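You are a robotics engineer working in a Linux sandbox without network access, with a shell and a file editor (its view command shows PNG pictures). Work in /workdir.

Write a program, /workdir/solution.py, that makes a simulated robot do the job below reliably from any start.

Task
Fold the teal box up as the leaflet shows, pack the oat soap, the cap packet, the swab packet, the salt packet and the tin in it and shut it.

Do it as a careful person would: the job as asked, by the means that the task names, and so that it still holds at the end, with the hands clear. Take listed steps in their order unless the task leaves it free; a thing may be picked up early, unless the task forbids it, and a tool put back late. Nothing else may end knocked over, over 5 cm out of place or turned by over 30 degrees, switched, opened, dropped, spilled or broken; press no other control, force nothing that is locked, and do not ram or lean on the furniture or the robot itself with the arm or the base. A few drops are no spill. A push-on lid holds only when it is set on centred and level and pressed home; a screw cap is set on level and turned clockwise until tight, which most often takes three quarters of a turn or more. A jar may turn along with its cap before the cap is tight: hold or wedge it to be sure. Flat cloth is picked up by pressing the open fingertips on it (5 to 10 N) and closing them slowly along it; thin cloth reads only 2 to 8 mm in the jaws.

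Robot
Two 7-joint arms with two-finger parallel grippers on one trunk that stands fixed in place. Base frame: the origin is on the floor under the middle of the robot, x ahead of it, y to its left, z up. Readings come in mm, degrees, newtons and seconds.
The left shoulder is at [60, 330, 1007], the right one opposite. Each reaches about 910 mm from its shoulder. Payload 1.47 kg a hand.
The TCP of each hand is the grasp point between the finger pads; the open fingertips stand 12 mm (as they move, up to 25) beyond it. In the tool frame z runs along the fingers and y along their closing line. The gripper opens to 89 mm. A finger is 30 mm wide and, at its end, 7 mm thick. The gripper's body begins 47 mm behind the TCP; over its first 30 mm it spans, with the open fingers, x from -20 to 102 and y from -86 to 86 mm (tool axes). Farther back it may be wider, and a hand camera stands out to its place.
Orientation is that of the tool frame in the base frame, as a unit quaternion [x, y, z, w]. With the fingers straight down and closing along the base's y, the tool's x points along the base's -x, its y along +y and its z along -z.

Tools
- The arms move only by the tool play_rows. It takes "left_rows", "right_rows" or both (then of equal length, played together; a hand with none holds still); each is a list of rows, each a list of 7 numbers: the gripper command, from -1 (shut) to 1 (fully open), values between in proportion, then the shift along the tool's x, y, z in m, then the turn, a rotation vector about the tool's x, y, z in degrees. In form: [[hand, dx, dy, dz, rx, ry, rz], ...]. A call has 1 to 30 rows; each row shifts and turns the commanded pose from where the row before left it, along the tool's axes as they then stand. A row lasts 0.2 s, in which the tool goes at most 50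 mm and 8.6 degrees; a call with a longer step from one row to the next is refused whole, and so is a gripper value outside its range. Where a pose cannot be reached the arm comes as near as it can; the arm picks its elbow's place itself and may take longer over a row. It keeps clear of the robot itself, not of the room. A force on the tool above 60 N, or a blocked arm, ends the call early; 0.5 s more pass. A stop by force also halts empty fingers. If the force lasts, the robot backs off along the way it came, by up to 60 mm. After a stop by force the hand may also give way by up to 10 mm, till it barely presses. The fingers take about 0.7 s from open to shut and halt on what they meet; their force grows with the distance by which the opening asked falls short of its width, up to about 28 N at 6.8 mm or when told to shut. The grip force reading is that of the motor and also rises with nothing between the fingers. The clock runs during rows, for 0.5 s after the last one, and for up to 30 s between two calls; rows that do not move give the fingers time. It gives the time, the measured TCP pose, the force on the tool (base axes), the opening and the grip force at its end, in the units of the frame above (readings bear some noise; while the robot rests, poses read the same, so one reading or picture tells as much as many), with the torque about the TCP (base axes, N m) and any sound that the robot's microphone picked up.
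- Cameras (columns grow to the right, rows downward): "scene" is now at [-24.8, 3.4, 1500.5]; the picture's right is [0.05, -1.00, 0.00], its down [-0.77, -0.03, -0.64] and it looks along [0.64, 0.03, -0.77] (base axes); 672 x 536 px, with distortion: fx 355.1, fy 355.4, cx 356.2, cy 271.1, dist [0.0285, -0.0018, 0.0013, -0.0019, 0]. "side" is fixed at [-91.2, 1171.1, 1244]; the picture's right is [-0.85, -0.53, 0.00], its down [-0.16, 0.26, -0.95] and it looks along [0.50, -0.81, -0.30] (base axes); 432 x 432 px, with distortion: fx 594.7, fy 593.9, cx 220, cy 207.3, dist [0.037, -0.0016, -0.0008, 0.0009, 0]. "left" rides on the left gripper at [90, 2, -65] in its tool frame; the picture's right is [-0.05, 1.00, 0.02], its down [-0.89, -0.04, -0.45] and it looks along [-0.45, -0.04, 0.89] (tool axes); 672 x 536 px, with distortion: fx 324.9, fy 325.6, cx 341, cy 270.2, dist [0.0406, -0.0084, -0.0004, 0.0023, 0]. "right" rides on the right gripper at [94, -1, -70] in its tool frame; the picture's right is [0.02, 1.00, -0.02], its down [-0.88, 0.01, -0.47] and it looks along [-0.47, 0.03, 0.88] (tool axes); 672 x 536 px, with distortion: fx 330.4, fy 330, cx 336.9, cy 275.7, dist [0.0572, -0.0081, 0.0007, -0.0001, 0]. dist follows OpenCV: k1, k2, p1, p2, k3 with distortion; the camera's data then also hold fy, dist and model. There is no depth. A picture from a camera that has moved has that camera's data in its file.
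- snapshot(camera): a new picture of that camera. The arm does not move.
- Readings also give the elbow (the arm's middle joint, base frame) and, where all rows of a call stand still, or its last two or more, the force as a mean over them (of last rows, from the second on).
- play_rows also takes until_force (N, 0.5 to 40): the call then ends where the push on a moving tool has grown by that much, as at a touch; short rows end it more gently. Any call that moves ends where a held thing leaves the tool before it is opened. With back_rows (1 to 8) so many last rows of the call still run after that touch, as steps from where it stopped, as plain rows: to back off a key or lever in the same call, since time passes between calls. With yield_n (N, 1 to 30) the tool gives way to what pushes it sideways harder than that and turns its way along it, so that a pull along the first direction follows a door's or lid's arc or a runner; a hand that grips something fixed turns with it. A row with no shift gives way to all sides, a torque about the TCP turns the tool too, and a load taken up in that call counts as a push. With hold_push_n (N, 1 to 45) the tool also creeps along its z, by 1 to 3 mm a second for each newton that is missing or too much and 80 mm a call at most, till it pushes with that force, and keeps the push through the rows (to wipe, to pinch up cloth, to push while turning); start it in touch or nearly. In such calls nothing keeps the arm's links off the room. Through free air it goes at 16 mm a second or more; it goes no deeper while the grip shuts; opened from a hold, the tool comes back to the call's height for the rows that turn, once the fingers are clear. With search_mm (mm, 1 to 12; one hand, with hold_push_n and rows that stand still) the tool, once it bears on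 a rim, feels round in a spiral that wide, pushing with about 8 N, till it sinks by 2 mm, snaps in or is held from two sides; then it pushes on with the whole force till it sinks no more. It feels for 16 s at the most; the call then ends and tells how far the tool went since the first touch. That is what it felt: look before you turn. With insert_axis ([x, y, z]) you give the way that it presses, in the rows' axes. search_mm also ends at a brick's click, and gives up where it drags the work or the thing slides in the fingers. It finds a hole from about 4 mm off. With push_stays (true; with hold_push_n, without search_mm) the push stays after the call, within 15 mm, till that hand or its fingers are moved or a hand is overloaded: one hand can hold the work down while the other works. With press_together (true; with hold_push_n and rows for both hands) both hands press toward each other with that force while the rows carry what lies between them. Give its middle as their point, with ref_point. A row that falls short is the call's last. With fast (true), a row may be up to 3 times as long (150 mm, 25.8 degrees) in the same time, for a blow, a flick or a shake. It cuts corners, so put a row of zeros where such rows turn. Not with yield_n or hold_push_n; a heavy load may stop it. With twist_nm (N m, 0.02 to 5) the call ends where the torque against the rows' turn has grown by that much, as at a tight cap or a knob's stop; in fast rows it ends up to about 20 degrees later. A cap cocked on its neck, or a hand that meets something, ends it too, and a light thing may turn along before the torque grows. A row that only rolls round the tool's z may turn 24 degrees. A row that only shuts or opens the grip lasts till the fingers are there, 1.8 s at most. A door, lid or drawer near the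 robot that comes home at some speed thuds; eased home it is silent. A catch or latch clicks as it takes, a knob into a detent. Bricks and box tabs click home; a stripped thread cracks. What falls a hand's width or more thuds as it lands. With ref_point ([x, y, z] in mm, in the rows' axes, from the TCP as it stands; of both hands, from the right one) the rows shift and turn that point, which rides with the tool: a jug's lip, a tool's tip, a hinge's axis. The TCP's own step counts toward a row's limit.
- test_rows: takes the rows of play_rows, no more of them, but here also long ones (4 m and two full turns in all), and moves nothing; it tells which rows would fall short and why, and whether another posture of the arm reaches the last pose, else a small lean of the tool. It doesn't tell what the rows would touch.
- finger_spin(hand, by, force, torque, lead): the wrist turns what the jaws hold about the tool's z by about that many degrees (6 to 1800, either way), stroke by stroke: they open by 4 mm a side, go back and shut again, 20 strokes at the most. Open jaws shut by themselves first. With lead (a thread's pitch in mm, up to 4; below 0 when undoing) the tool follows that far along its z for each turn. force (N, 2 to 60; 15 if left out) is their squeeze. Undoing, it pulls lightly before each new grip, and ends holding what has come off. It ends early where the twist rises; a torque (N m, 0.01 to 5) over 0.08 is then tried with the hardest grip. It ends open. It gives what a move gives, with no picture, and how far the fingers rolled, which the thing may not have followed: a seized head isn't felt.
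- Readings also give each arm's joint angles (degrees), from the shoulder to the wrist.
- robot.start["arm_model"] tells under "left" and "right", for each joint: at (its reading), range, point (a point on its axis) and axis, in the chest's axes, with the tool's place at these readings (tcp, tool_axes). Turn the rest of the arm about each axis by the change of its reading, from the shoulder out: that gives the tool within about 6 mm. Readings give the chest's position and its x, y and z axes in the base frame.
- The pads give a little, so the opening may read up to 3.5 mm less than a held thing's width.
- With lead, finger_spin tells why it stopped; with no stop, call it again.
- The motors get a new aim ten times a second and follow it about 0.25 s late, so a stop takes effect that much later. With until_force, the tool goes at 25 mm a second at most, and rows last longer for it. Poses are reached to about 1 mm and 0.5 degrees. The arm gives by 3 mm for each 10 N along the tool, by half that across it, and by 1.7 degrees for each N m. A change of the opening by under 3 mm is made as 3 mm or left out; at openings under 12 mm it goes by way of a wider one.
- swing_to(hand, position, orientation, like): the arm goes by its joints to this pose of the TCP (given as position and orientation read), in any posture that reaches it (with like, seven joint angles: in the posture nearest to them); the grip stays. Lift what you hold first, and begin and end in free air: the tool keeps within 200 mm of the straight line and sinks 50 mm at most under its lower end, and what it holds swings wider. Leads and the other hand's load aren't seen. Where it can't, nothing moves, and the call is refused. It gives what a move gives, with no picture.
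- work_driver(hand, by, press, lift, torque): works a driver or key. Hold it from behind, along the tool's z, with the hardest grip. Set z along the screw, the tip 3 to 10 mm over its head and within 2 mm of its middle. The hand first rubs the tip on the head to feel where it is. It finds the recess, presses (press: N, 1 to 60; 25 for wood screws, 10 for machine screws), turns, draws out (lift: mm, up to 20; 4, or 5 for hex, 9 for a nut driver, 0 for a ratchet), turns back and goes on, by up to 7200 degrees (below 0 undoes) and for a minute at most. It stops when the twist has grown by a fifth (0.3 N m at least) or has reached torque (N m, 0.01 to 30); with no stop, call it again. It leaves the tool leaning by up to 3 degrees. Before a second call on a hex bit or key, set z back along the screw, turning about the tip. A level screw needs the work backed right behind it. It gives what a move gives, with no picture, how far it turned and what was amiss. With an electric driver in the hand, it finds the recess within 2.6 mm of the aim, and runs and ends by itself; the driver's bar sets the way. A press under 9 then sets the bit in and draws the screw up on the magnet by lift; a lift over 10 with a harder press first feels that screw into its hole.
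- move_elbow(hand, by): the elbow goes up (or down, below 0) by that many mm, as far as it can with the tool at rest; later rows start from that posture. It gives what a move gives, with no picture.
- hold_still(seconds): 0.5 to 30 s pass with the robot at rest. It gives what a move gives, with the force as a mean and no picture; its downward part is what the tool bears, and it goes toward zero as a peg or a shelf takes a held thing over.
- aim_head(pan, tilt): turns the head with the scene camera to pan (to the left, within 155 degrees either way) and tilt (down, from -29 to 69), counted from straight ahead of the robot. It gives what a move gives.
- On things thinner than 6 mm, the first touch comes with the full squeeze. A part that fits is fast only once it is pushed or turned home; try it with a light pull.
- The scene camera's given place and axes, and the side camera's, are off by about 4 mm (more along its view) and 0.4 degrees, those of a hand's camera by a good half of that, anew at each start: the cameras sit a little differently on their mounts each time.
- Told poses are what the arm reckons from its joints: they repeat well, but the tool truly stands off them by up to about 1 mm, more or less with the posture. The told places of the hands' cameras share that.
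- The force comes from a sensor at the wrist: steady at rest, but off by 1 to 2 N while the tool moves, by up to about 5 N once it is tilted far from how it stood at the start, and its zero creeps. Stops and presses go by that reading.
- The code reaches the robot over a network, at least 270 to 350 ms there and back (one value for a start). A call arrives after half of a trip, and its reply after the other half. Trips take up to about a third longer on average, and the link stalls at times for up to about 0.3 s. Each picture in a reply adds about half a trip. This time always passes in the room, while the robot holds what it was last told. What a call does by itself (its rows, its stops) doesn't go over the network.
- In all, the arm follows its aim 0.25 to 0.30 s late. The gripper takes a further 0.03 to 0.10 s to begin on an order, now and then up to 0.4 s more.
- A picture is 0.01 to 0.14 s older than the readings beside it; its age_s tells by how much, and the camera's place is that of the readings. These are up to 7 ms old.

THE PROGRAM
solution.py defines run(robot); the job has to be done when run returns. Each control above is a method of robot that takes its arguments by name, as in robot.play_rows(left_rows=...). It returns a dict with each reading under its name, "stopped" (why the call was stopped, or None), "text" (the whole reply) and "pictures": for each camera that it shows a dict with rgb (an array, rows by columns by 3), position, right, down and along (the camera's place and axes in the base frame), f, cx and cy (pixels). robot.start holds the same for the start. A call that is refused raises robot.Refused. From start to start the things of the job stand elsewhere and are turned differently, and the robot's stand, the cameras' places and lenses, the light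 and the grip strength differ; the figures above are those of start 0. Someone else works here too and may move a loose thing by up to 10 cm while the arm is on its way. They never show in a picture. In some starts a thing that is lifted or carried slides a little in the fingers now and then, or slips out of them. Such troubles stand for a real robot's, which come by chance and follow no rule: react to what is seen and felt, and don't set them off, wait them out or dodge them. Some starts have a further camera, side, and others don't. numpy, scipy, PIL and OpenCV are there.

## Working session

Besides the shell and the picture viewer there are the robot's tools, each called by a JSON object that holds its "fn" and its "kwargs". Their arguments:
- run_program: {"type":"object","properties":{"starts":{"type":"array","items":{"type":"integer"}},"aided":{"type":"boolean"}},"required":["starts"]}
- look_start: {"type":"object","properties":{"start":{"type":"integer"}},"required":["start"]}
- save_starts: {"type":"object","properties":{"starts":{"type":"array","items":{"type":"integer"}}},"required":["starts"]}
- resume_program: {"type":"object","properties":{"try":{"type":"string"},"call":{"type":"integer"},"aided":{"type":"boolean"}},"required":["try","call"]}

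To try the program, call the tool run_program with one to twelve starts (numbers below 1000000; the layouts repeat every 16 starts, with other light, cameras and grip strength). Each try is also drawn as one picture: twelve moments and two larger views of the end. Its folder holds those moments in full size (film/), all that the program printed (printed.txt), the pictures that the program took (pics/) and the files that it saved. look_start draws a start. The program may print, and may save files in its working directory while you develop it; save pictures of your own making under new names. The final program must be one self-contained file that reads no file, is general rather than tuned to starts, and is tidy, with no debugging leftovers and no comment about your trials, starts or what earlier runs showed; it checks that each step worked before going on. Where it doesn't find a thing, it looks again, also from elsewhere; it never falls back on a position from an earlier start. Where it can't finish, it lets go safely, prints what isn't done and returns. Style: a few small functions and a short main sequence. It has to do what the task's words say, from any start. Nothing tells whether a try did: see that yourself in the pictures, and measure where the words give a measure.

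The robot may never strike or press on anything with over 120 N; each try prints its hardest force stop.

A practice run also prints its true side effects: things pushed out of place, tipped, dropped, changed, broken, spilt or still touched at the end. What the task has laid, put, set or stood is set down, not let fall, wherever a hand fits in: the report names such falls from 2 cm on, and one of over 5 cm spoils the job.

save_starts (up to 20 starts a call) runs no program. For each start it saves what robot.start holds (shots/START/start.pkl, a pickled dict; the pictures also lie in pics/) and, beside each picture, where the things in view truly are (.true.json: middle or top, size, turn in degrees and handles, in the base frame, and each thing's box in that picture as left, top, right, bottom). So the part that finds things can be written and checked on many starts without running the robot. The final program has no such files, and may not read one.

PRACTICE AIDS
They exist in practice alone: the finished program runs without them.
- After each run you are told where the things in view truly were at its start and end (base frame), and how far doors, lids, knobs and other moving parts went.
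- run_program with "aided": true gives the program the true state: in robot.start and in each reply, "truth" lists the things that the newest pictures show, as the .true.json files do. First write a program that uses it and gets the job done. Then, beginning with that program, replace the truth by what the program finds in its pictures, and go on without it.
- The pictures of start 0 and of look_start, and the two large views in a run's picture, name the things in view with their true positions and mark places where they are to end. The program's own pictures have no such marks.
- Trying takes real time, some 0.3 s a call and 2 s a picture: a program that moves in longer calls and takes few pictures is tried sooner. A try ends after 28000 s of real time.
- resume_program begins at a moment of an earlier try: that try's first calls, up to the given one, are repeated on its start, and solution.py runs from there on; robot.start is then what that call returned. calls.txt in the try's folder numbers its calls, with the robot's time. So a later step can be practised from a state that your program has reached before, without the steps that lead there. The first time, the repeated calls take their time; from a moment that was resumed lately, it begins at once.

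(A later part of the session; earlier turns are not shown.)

{"fn": "run_program", "kwargs": {"starts": [212,230,241,243,245,247,250,253], "aided": true}}

```text
start 212: the program ran to its end; ended at 1536 s after 732 calls; force stops 0; side effects: none; picture: runs/080_start212/film.png
truly, at the start (base frame, mm): teal box middle [592.0, -180.0, 738.0], turned 9.0 degrees; oat soap middle [724.0, 234.0, 747.0], turned -143.0 degrees; teal box inside top [591.0, -179.0, 739.0], turned 9.0 degrees; cap packet middle [424.0, -362.0, 746.0], turned 85.0 degrees; swab packet middle [567.0, 217.0, 746.0], turned 88.0 degrees; salt packet middle [560.0, -439.0, 747.0], turned 28.0 degrees; tin middle [611.0, -552.0, 747.0], turned -173.0 degrees; teal box left lid wing middle [456.0, 30.0, 738.0], turned to 0.0 degrees (shut 90.0, open 0.0); teal box left front ear middle [500.0, -310.0, 738.0], turned to -0.0 degrees (shut 90.0, open 0.0); teal box lid middle [557.0, 42.0, 738.0], turned to 0.0 degrees (shut 90.0, open 0.0); teal box left back ear middle [465.0, -85.0, 738.0], turned to 0.0 degrees (shut 90.0, open 0.0); teal box left side middle [482.0, -197.0, 738.0], turned to -0.0 degrees (shut 90.0, open 0.0); teal box front wall middle [609.0, -293.0, 738.0], turned to -0.0 degrees (shut 90.0, open 0.0); teal box back wall middle [574.0, -67.0, 738.0], turned to -0.0 degrees (shut 90.0, open 0.0); teal box wall top middle [613.0, -322.0, 738.0], turned to -0.0 degrees (shut 90.0, open 0.0); teal box lid flap middle [541.0, 147.0, 738.0], turned to 0.0 degrees (shut 90.0, open 0.0)
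truly, at the end (base frame, mm): teal box middle [507.0, -128.0, 738.0], turned -8.0 degrees; oat soap middle [455.0, -150.0, 749.0], turned -97.0 degrees; teal box inside top [507.0, -127.0, 739.0], turned -8.0 degrees; cap packet middle [481.0, -74.0, 748.0], turned 82.0 degrees; swab packet middle [506.0, -157.0, 748.0], turned -97.0 degrees; salt packet middle [550.0, -162.0, 749.0], turned 82.0 degrees; tin middle [550.0, -84.0, 749.0], turned 109.0 degrees
truly, parts that move: teal box left lid wing turns from 90 (shut) to 0 (open) degrees: 0 at the start, 0 to 165.2 on the way, 95.7 at the end; teal box left front ear turns from 90 (shut) to 0 (open) degrees: -0 at the start, -40.9 to 160.8 on the way, 89.6 at the end; teal box lid turns from 90 (shut) to 0 (open) degrees: 0 at the start, -1.5 to 94 on the way, 94 at the end; teal box left back ear turns from 90 (shut) to 0 (open) degrees: 0 at the start, -40.8 to 162.4 on the way, 92.2 at the end; teal box left side turns from 90 (shut) to 0 (open) degrees: -0 at the start, -0 to 153 on the way, 90.4 at the end; teal box front wall turns from 90 (shut) to 0 (open) degrees: -0 at the start, -0 to 90.7 on the way, 89.5 at the end; teal box back wall turns from 90 (shut) to 0 (open) degrees: -0 at the start, -0.2 to 90.6 on the way, 88 at the end; teal box wall top turns from 90 (shut) to 0 (open) degrees: -0 at the start, -0 to 97 on the way, 87.3 at the end
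A step went wrong: the near front ear sprang back too far.
The box is folded, packed and shut.

start 230: the program ran to its end; ended at 1492 s after 685 calls; force stops 0; side effects: none; picture: runs/080_start230/film.png
truly, at the start (base frame, mm): teal box middle [436.0, 95.0, 739.0], turned 148.0 degrees; oat soap middle [443.0, 344.0, 748.0], turned 109.0 degrees; teal box inside top [435.0, 94.0, 740.0], turned 148.0 degrees; cap packet middle [556.0, 359.0, 747.0], turned -136.0 degrees; swab packet middle [576.0, -490.0, 747.0], turned 170.0 degrees; salt packet middle [702.0, -255.0, 748.0], turned 19.0 degrees; tin middle [408.0, -312.0, 748.0], turned 176.0 degrees; teal box right front ear middle [402.0, 250.0, 739.0], turned to -0.0 degrees (shut 90.0, open 0.0); teal box front wall middle [496.0, 192.0, 739.0], turned to -0.0 degrees (shut 90.0, open 0.0); teal box right side middle [342.0, 153.0, 739.0], turned to -0.0 degrees (shut 90.0, open 0.0); teal box wall top middle [511.0, 217.0, 739.0], turned to -0.0 degrees (shut 90.0, open 0.0); teal box inner wall middle [527.0, 242.0, 739.0], turned to -0.0 degrees (shut 90.0, open 0.0); teal box left lid wing middle [402.0, -153.0, 739.0], turned to 0.0 degrees (shut 90.0, open 0.0); teal box left back ear middle [470.0, -59.0, 739.0], turned to 0.0 degrees (shut 90.0, open 0.0); teal box left front ear middle [590.0, 134.0, 739.0], turned to -0.0 degrees (shut 90.0, open 0.0); teal box right back ear middle [282.0, 57.0, 739.0], turned to 0.0 degrees (shut 90.0, open 0.0)
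truly, at the end (base frame, mm): teal box middle [398.0, 122.0, 739.0], turned 178.0 degrees; oat soap middle [353.0, 149.0, 750.0], turned 89.0 degrees; teal box inside top [398.0, 120.0, 740.0], turned 178.0 degrees; cap packet middle [363.0, 72.0, 749.0], turned -91.0 degrees; swab packet middle [402.0, 147.0, 749.0], turned -92.0 degrees; salt packet middle [446.0, 145.0, 750.0], turned 89.0 degrees; tin middle [432.0, 66.0, 750.0], turned -17.0 degrees
truly, parts that move: teal box right front ear turns from 90 (shut) to 0 (open) degrees: -0 at the start, -50.8 to 154.1 on the way, 89.6 at the end; teal box front wall turns from 90 (shut) to 0 (open) degrees: -0 at the start, -0 to 90.9 on the way, 89.5 at the end; teal box right side turns from 90 (shut) to 0 (open) degrees: -0 at the start, -0 to 155.4 on the way, 90.7 at the end; teal box wall top turns from 90 (shut) to 0 (open) degrees: -0 at the start, -0.3 to 99.3 on the way, 87.8 at the end; teal box inner wall turns from 90 (shut) to 0 (open) degrees: -0 at the start, -0 to 105.3 on the way, 91.5 at the end; teal box left lid wing turns from 90 (shut) to 0 (open) degrees: 0 at the start, 0 to 163.7 on the way, 95.3 at the end; teal box left back ear turns from 90 (shut) to 0 (open) degrees: 0 at the start, -42 to 156.3 on the way, 89.5 at the end; teal box left front ear turns from 90 (shut) to 0 (open) degrees: -0 at the start, -42 to 149.7 on the way, 89.6 at the end
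The box is folded, packed and shut.

start 241: the program ran to its end; ended at 1474 s after 726 calls; force stops 0; side effects: none; picture: runs/080_start241/film.png
truly, at the start (base frame, mm): teal box middle [609.0, -215.0, 746.0], turned -15.0 degrees; oat soap middle [825.0, 206.0, 755.0], turned 73.0 degrees; teal box inside top [609.0, -213.0, 747.0], turned -15.0 degrees; cap packet middle [539.0, -588.0, 754.0], turned -31.0 degrees; swab packet middle [454.0, -450.0, 754.0], turned 98.0 degrees; salt packet middle [597.0, 237.0, 755.0], turned -133.0 degrees; tin middle [754.0, -457.0, 755.0], turned -32.0 degrees; teal box left front ear middle [473.0, -297.0, 746.0], turned to -0.0 degrees (shut 90.0, open 0.0); teal box inner wall middle [565.0, -382.0, 746.0], turned to -0.0 degrees (shut 90.0, open 0.0); teal box wall top middle [572.0, -353.0, 746.0], turned to -0.0 degrees (shut 90.0, open 0.0); teal box left back ear middle [531.0, -77.0, 746.0], turned to 0.0 degrees (shut 90.0, open 0.0); teal box left lid wing middle [569.0, 32.0, 746.0], turned to 0.0 degrees (shut 90.0, open 0.0); teal box front wall middle [580.0, -325.0, 746.0], turned to -0.0 degrees (shut 90.0, open 0.0); teal box left side middle [502.0, -186.0, 746.0], turned to -0.0 degrees (shut 90.0, open 0.0); teal box lid middle [666.0, 3.0, 746.0], turned to 0.0 degrees (shut 90.0, open 0.0); teal box back wall middle [638.0, -104.0, 746.0], turned to -0.0 degrees (shut 90.0, open 0.0)
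truly, at the end (base frame, mm): teal box middle [510.0, -115.0, 746.0], turned -4.0 degrees; oat soap middle [460.0, -137.0, 757.0], turned 86.0 degrees; teal box inside top [510.0, -113.0, 747.0], turned -4.0 degrees; cap packet middle [478.0, -63.0, 756.0], turned -94.0 degrees; swab packet middle [505.0, -141.0, 756.0], turned 86.0 degrees; salt packet middle [554.0, -143.0, 757.0], turned -94.0 degrees; tin middle [550.0, -65.0, 757.0], turned -110.0 degrees
truly, parts that move: teal box left front ear turns from 90 (shut) to 0 (open) degrees: -0 at the start, -49.6 to 158.5 on the way, 89.6 at the end; teal box inner wall turns from 90 (shut) to 0 (open) degrees: -0 at the start, -0 to 102.2 on the way, 91 at the end; teal box wall top turns from 90 (shut) to 0 (open) degrees: -0 at the start, -0.1 to 98.9 on the way, 88.3 at the end; teal box left back ear turns from 90 (shut) to 0 (open) degrees: 0 at the start, -49.6 to 169.5 on the way, 91.2 at the end; teal box left lid wing turns from 90 (shut) to 0 (open) degrees: 0 at the start, 0 to 162.6 on the way, 95 at the end; teal box front wall turns from 90 (shut) to 0 (open) degrees: -0 at the start, -0 to 90.7 on the way, 89.5 at the end; teal box left side turns from 90 (shut) to 0 (open) degrees: -0 at the start, -0 to 155.1 on the way, 90.6 at the end; teal box lid turns from 90 (shut) to 0 (open) degrees: 0 at the start, -1.4 to 93.7 on the way, 93.7 at the end
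A step went wrong: stopped in row 4 (left hand): the arm was blocked; the commanded pose is now the measured one.
A step went wrong: the jaws missed the cap packet.
The box is folded, packed and shut.

start 243: the program ran to its end; ended at 1669 s after 770 calls; force stops 0; side effects: none; picture: runs/080_start243/film.png
truly, at the start (base frame, mm): teal box middle [446.0, -73.0, 750.0], turned -21.0 degrees; oat soap middle [381.0, -348.0, 759.0], turned 174.0 degrees; teal box inside top [447.0, -72.0, 751.0], turned -21.0 degrees; cap packet middle [494.0, 341.0, 758.0], turned -98.0 degrees; swab packet middle [567.0, -319.0, 759.0], turned 68.0 degrees; salt packet middle [652.0, 328.0, 759.0], turned -27.0 degrees; tin middle [627.0, -388.0, 758.0], turned -40.0 degrees; teal box left lid wing middle [433.0, 176.0, 750.0], turned to 0.0 degrees (shut 90.0, open 0.0); teal box right front ear middle [509.0, -219.0, 750.0], turned to -0.0 degrees (shut 90.0, open 0.0); teal box lid middle [527.0, 137.0, 750.0], turned to 0.0 degrees (shut 90.0, open 0.0); teal box left back ear middle [384.0, 72.0, 750.0], turned to 0.0 degrees (shut 90.0, open 0.0); teal box inner wall middle [385.0, -234.0, 750.0], turned to -0.0 degrees (shut 90.0, open 0.0); teal box wall top middle [395.0, -207.0, 750.0], turned to -0.0 degrees (shut 90.0, open 0.0); teal box back wall middle [487.0, 33.0, 750.0], turned to -0.0 degrees (shut 90.0, open 0.0); teal box lid flap middle [565.0, 236.0, 750.0], turned to 0.0 degrees (shut 90.0, open 0.0); teal box front wall middle [406.0, -180.0, 750.0], turned to -0.0 degrees (shut 90.0, open 0.0)
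truly, at the end (base frame, mm): teal box middle [383.0, -127.0, 750.0], turned 3.0 degrees; oat soap middle [334.0, -157.0, 761.0], turned -87.0 degrees; teal box inside top [383.0, -126.0, 751.0], turned 3.0 degrees; cap packet middle [346.0, -78.0, 760.0], turned 93.0 degrees; swab packet middle [384.0, -154.0, 761.0], turned 93.0 degrees; salt packet middle [426.0, -150.0, 761.0], turned -87.0 degrees; tin middle [415.0, -74.0, 760.0], turned -102.0 degrees; teal box wall top middle [387.0, -212.0, 804.0], turned to 88.8 degrees (shut 90.0, open 0.0)
truly, parts that move: teal box left lid wing turns from 90 (shut) to 0 (open) degrees: 0 at the start, 0 to 161.1 on the way, 94 at the end; teal box right front ear turns from 90 (shut) to 0 (open) degrees: -0 at the start, -39.8 to 147.7 on the way, 89.6 at the end; teal box lid turns from 90 (shut) to 0 (open) degrees: 0 at the start, -1.4 to 93 on the way, 93 at the end; teal box left back ear turns from 90 (shut) to 0 (open) degrees: 0 at the start, -52.6 to 160 on the way, 89.6 at the end; teal box inner wall turns from 90 (shut) to 0 (open) degrees: -0 at the start, -0 to 104.8 on the way, 90.5 at the end; teal box wall top turns from 90 (shut) to 0 (open) degrees: -0 at the start, -0.1 to 98.1 on the way, 88.8 at the end; teal box back wall turns from 90 (shut) to 0 (open) degrees: -0 at the start, -0.9 to 90.6 on the way, 87.7 at the end; teal box lid flap turns from 90 (shut) to 0 (open) degrees: 0 at the start, 0 to 98.1 on the way, 86.9 at the end
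A step went wrong: stopped in row 9 (right hand): the held thing left the tool; the commanded pose is now the measured one.
A step went wrong: the fingers found nothing to press on.
The box is folded, packed and shut.

start 245: the program ran to its end; ended at 1568 s after 728 calls; force stops 0; side effects: none; picture: runs/080_start245/film.png
truly, at the start (base frame, mm): teal box middle [491.0, 7.0, 750.0], turned -21.0 degrees; oat soap middle [637.0, -168.0, 759.0], turned 4.0 degrees; teal box inside top [491.0, 8.0, 751.0], turned -21.0 degrees; cap packet middle [588.0, -345.0, 758.0], turned 9.0 degrees; swab packet middle [476.0, -343.0, 759.0], turned 18.0 degrees; salt packet middle [478.0, 422.0, 759.0], turned 35.0 degrees; tin middle [700.0, 376.0, 758.0], turned 157.0 degrees; teal box left back ear middle [429.0, 153.0, 750.0], turned to 0.0 degrees (shut 90.0, open 0.0); teal box left lid wing middle [479.0, 257.0, 750.0], turned to 0.0 degrees (shut 90.0, open 0.0); teal box inner wall middle [428.0, -154.0, 750.0], turned to -0.0 degrees (shut 90.0, open 0.0); teal box wall top middle [439.0, -127.0, 750.0], turned to -0.0 degrees (shut 90.0, open 0.0); teal box front wall middle [449.0, -100.0, 750.0], turned to -0.0 degrees (shut 90.0, open 0.0); teal box back wall middle [532.0, 113.0, 750.0], turned to -0.0 degrees (shut 90.0, open 0.0); teal box lid middle [572.0, 216.0, 750.0], turned to 0.0 degrees (shut 90.0, open 0.0); teal box right front ear middle [552.0, -139.0, 750.0], turned to -0.0 degrees (shut 90.0, open 0.0); teal box left side middle [388.0, 47.0, 750.0], turned to -0.0 degrees (shut 90.0, open 0.0)
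truly, at the end (base frame, mm): teal box middle [404.0, -122.0, 750.0], turned -7.0 degrees; oat soap middle [353.0, -144.0, 761.0], turned 83.0 degrees; teal box inside top [404.0, -121.0, 751.0], turned -7.0 degrees; cap packet middle [376.0, -68.0, 760.0], turned -98.0 degrees; swab packet middle [399.0, -148.0, 761.0], turned 83.0 degrees; salt packet middle [444.0, -154.0, 761.0], turned -97.0 degrees; tin middle [444.0, -74.0, 760.0], turned 58.0 degrees; teal box wall top middle [393.0, -207.0, 804.0], turned to 88.2 degrees (shut 90.0, open 0.0)
truly, parts that move: teal box left back ear turns from 90 (shut) to 0 (open) degrees: 0 at the start, -32.1 to 157.8 on the way, 89.5 at the end; teal box left lid wing turns from 90 (shut) to 0 (open) degrees: 0 at the start, 0 to 160.5 on the way, 94 at the end; teal box inner wall turns from 90 (shut) to 0 (open) degrees: -0 at the start, -0 to 94.5 on the way, 91.1 at the end; teal box wall top turns from 90 (shut) to 0 (open) degrees: -0 at the start, -0 to 98.1 on the way, 88.2 at the end; teal box front wall turns from 90 (shut) to 0 (open) degrees: -0 at the start, -0 to 90.6 on the way, 89.5 at the end; teal box back wall turns from 90 (shut) to 0 (open) degrees: -0 at the start, -0.5 to 90.5 on the way, 87.9 at the end; teal box lid turns from 90 (shut) to 0 (open) degrees: 0 at the start, -1.6 to 93.9 on the way, 93.9 at the end; teal box right front ear turns from 90 (shut) to 0 (open) degrees: -0 at the start, -28.8 to 157.6 on the way, 89.6 at the end
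A step went wrong: the jaws missed the tin.
The box is folded, packed and shut.

start 247: the program ran to its end; ended at 1537 s after 698 calls; force stops 0; side effects: none; picture: runs/080_start247/film.png
truly, at the start (base frame, mm): teal box middle [589.0, 94.0, 738.0], turned -5.0 degrees; oat soap middle [426.0, 431.0, 747.0], turned 139.0 degrees; teal box inside top [589.0, 95.0, 739.0], turned -5.0 degrees; cap packet middle [753.0, 486.0, 746.0], turned 140.0 degrees; swab packet middle [857.0, -94.0, 745.0], turned 34.0 degrees; salt packet middle [691.0, -251.0, 747.0], turned -17.0 degrees; tin middle [517.0, -165.0, 747.0], turned -168.0 degrees; teal box left back ear middle [488.0, 216.0, 738.0], turned to 0.0 degrees (shut 90.0, open 0.0); teal box left side middle [478.0, 103.0, 738.0], turned to -0.0 degrees (shut 90.0, open 0.0); teal box left front ear middle [469.0, -11.0, 738.0], turned to -0.0 degrees (shut 90.0, open 0.0); teal box inner wall middle [574.0, -78.0, 738.0], turned to -0.0 degrees (shut 90.0, open 0.0); teal box left lid wing middle [506.0, 330.0, 738.0], turned to 0.0 degrees (shut 90.0, open 0.0); teal box wall top middle [577.0, -49.0, 738.0], turned to -0.0 degrees (shut 90.0, open 0.0); teal box back wall middle [598.0, 208.0, 738.0], turned to -0.0 degrees (shut 90.0, open 0.0); teal box front wall middle [579.0, -20.0, 738.0], turned to -0.0 degrees (shut 90.0, open 0.0); teal box lid middle [607.0, 318.0, 738.0], turned to 0.0 degrees (shut 90.0, open 0.0)
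truly, at the end (base frame, mm): teal box middle [493.0, -121.0, 738.0], turned 6.0 degrees; oat soap middle [449.0, -150.0, 749.0], turned 95.0 degrees; teal box inside top [493.0, -120.0, 739.0], turned 6.0 degrees; cap packet middle [453.0, -70.0, 748.0], turned 5.0 degrees; swab packet middle [496.0, -150.0, 747.0], turned -84.0 degrees; salt packet middle [540.0, -145.0, 749.0], turned -84.0 degrees; tin middle [522.0, -68.0, 749.0], turned 140.0 degrees
truly, parts that move: teal box left back ear turns from 90 (shut) to 0 (open) degrees: 0 at the start, -44.2 to 158.3 on the way, 89.5 at the end; teal box left side turns from 90 (shut) to 0 (open) degrees: -0 at the start, -0 to 153.8 on the way, 89.8 at the end; teal box left front ear turns from 90 (shut) to 0 (open) degrees: -0 at the start, -44.3 to 161.2 on the way, 89.6 at the end; teal box inner wall turns from 90 (shut) to 0 (open) degrees: -0 at the start, -0 to 103.1 on the way, 91.2 at the end; teal box left lid wing turns from 90 (shut) to 0 (open) degrees: 0 at the start, 0 to 163.4 on the way, 95.2 at the end; teal box wall top turns from 90 (shut) to 0 (open) degrees: -0 at the start, -0.1 to 99.5 on the way, 88.1 at the end; teal box back wall turns from 90 (shut) to 0 (open) degrees: -0 at the start, -0.1 to 90.5 on the way, 87.8 at the end; teal box front wall turns from 90 (shut) to 0 (open) degrees: -0 at the start, -0 to 91.1 on the way, 89.5 at the end
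The box is folded, packed and shut.

start 250: the program ran to its end; ended at 1603 s after 724 calls; force stops 0; side effects: none; picture: runs/080_start250/film.png
truly, at the start (base frame, mm): teal box middle [622.0, -184.0, 745.0], turned 43.0 degrees; oat soap middle [512.0, -521.0, 754.0], turned 0.0 degrees; teal box inside top [621.0, -183.0, 746.0], turned 43.0 degrees; cap packet middle [481.0, -383.0, 753.0], turned -131.0 degrees; swab packet middle [717.0, 244.0, 754.0], turned -178.0 degrees; salt packet middle [537.0, -452.0, 755.0], turned -37.0 degrees; tin middle [617.0, 216.0, 754.0], turned 167.0 degrees; teal box left side middle [541.0, -259.0, 745.0], turned to -0.0 degrees (shut 90.0, open 0.0); teal box left front ear middle [619.0, -342.0, 745.0], turned to -0.0 degrees (shut 90.0, open 0.0); teal box lid flap middle [397.0, 59.0, 745.0], turned to -0.0 degrees (shut 90.0, open 0.0); teal box left back ear middle [464.0, -175.0, 745.0], turned to 0.0 degrees (shut 90.0, open 0.0); teal box lid middle [469.0, -19.0, 745.0], turned to -0.0 degrees (shut 90.0, open 0.0); teal box left lid wing middle [392.0, -85.0, 745.0], turned to 0.0 degrees (shut 90.0, open 0.0); teal box right lid wing middle [541.0, 53.0, 745.0], turned to 0.0 degrees (shut 90.0, open 0.0); teal box front wall middle [700.0, -267.0, 745.0], turned to -0.0 degrees (shut 90.0, open 0.0); teal box back wall middle [544.0, -100.0, 745.0], turned to -0.0 degrees (shut 90.0, open 0.0)
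truly, at the end (base frame, mm): teal box middle [543.0, -126.0, 745.0], turned -8.0 degrees; oat soap middle [494.0, -147.0, 756.0], turned 83.0 degrees; teal box inside top [544.0, -125.0, 746.0], turned -8.0 degrees; cap packet middle [516.0, -71.0, 755.0], turned 172.0 degrees; swab packet middle [541.0, -157.0, 756.0], turned 83.0 degrees; salt packet middle [587.0, -158.0, 757.0], turned -98.0 degrees; tin middle [586.0, -79.0, 756.0], turned 64.0 degrees
truly, parts that move: teal box left side turns from 90 (shut) to 0 (open) degrees: -0 at the start, -0 to 153.5 on the way, 90 at the end; teal box left front ear turns from 90 (shut) to 0 (open) degrees: -0 at the start, -43 to 156.6 on the way, 89.6 at the end; teal box lid flap turns from 90 (shut) to 0 (open) degrees: -0 at the start, -0 to 103.5 on the way, 86.5 at the end; teal box left back ear turns from 90 (shut) to 0 (open) degrees: 0 at the start, -42.9 to 168 on the way, 89.5 at the end; teal box lid turns from 90 (shut) to 0 (open) degrees: -0 at the start, -1.4 to 93.4 on the way, 93.4 at the end; teal box left lid wing turns from 90 (shut) to 0 (open) degrees: 0 at the start, 0 to 162.9 on the way, 95 at the end; teal box right lid wing turns from 90 (shut) to 0 (open) degrees: 0 at the start, 0 to 162.2 on the way, 94.3 at the end; teal box front wall turns from 90 (shut) to 0 (open) degrees: -0 at the start, -0 to 91 on the way, 89.5 at the end
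A step went wrong: the fingers met something on their way.
The box is folded, packed and shut.

start 253: the program ran to its end; ended at 1616 s after 751 calls; force stops 0; side effects: none; picture: runs/080_start253/film.png
truly, at the start (base frame, mm): teal box middle [440.0, 8.0, 739.0], turned 14.0 degrees; oat soap middle [486.0, -340.0, 748.0], turned -137.0 degrees; teal box inside top [440.0, 9.0, 740.0], turned 14.0 degrees; cap packet middle [366.0, -318.0, 747.0], turned -11.0 degrees; swab packet middle [604.0, -259.0, 746.0], turned 96.0 degrees; salt packet middle [518.0, 385.0, 748.0], turned -41.0 degrees; tin middle [381.0, 299.0, 750.0], turned 75.0 degrees; teal box inner wall middle [484.0, -159.0, 739.0], turned to -0.0 degrees (shut 90.0, open 0.0); teal box wall top middle [476.0, -131.0, 739.0], turned to -0.0 degrees (shut 90.0, open 0.0); teal box front wall middle [469.0, -103.0, 739.0], turned to -0.0 degrees (shut 90.0, open 0.0); teal box left front ear middle [362.0, -130.0, 739.0], turned to -0.0 degrees (shut 90.0, open 0.0); teal box back wall middle [412.0, 119.0, 739.0], turned to -0.0 degrees (shut 90.0, open 0.0); teal box lid middle [384.0, 226.0, 739.0], turned to -0.0 degrees (shut 90.0, open 0.0); teal box right back ear middle [519.0, 145.0, 739.0], turned to 0.0 degrees (shut 90.0, open 0.0); teal box right lid wing middle [482.0, 255.0, 739.0], turned to 0.0 degrees (shut 90.0, open 0.0); teal box right front ear middle [576.0, -75.0, 739.0], turned to -0.0 degrees (shut 90.0, open 0.0)
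truly, at the end (base frame, mm): teal box middle [391.0, -121.0, 739.0], turned -1.0 degrees; oat soap middle [345.0, -146.0, 750.0], turned -92.0 degrees; teal box inside top [391.0, -120.0, 740.0], turned -1.0 degrees; cap packet middle [359.0, -69.0, 749.0], turned -91.0 degrees; swab packet middle [390.0, -149.0, 748.0], turned 89.0 degrees; salt packet middle [438.0, -148.0, 750.0], turned -91.0 degrees; tin middle [428.0, -71.0, 750.0], turned -115.0 degrees
truly, parts that move: teal box inner wall turns from 90 (shut) to 0 (open) degrees: -0 at the start, -1 to 105.4 on the way, 92.3 at the end; teal box wall top turns from 90 (shut) to 0 (open) degrees: -0 at the start, -0.2 to 98.9 on the way, 86.9 at the end; teal box front wall turns from 90 (shut) to 0 (open) degrees: -0 at the start, -0 to 91 on the way, 89.5 at the end; teal box left front ear turns from 90 (shut) to 0 (open) degrees: -0 at the start, -29.8 to 170.4 on the way, 89.6 at the end; teal box back wall turns from 90 (shut) to 0 (open) degrees: -0 at the start, -0.4 to 90.6 on the way, 87.9 at the end; teal box lid turns from 90 (shut) to 0 (open) degrees: -0 at the start, -1.4 to 91.7 on the way, 91.7 at the end; teal box right back ear turns from 90 (shut) to 0 (open) degrees: 0 at the start, -27.7 to 156.1 on the way, 89.5 at the end; teal box right lid wing turns from 90 (shut) to 0 (open) degrees: 0 at the start, 0 to 162.7 on the way, 95.2 at the end
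A step went wrong: stopped in row 22 (right hand): the held thing left the tool; the commanded pose is now the measured one.
The box is folded, packed and shut.
```

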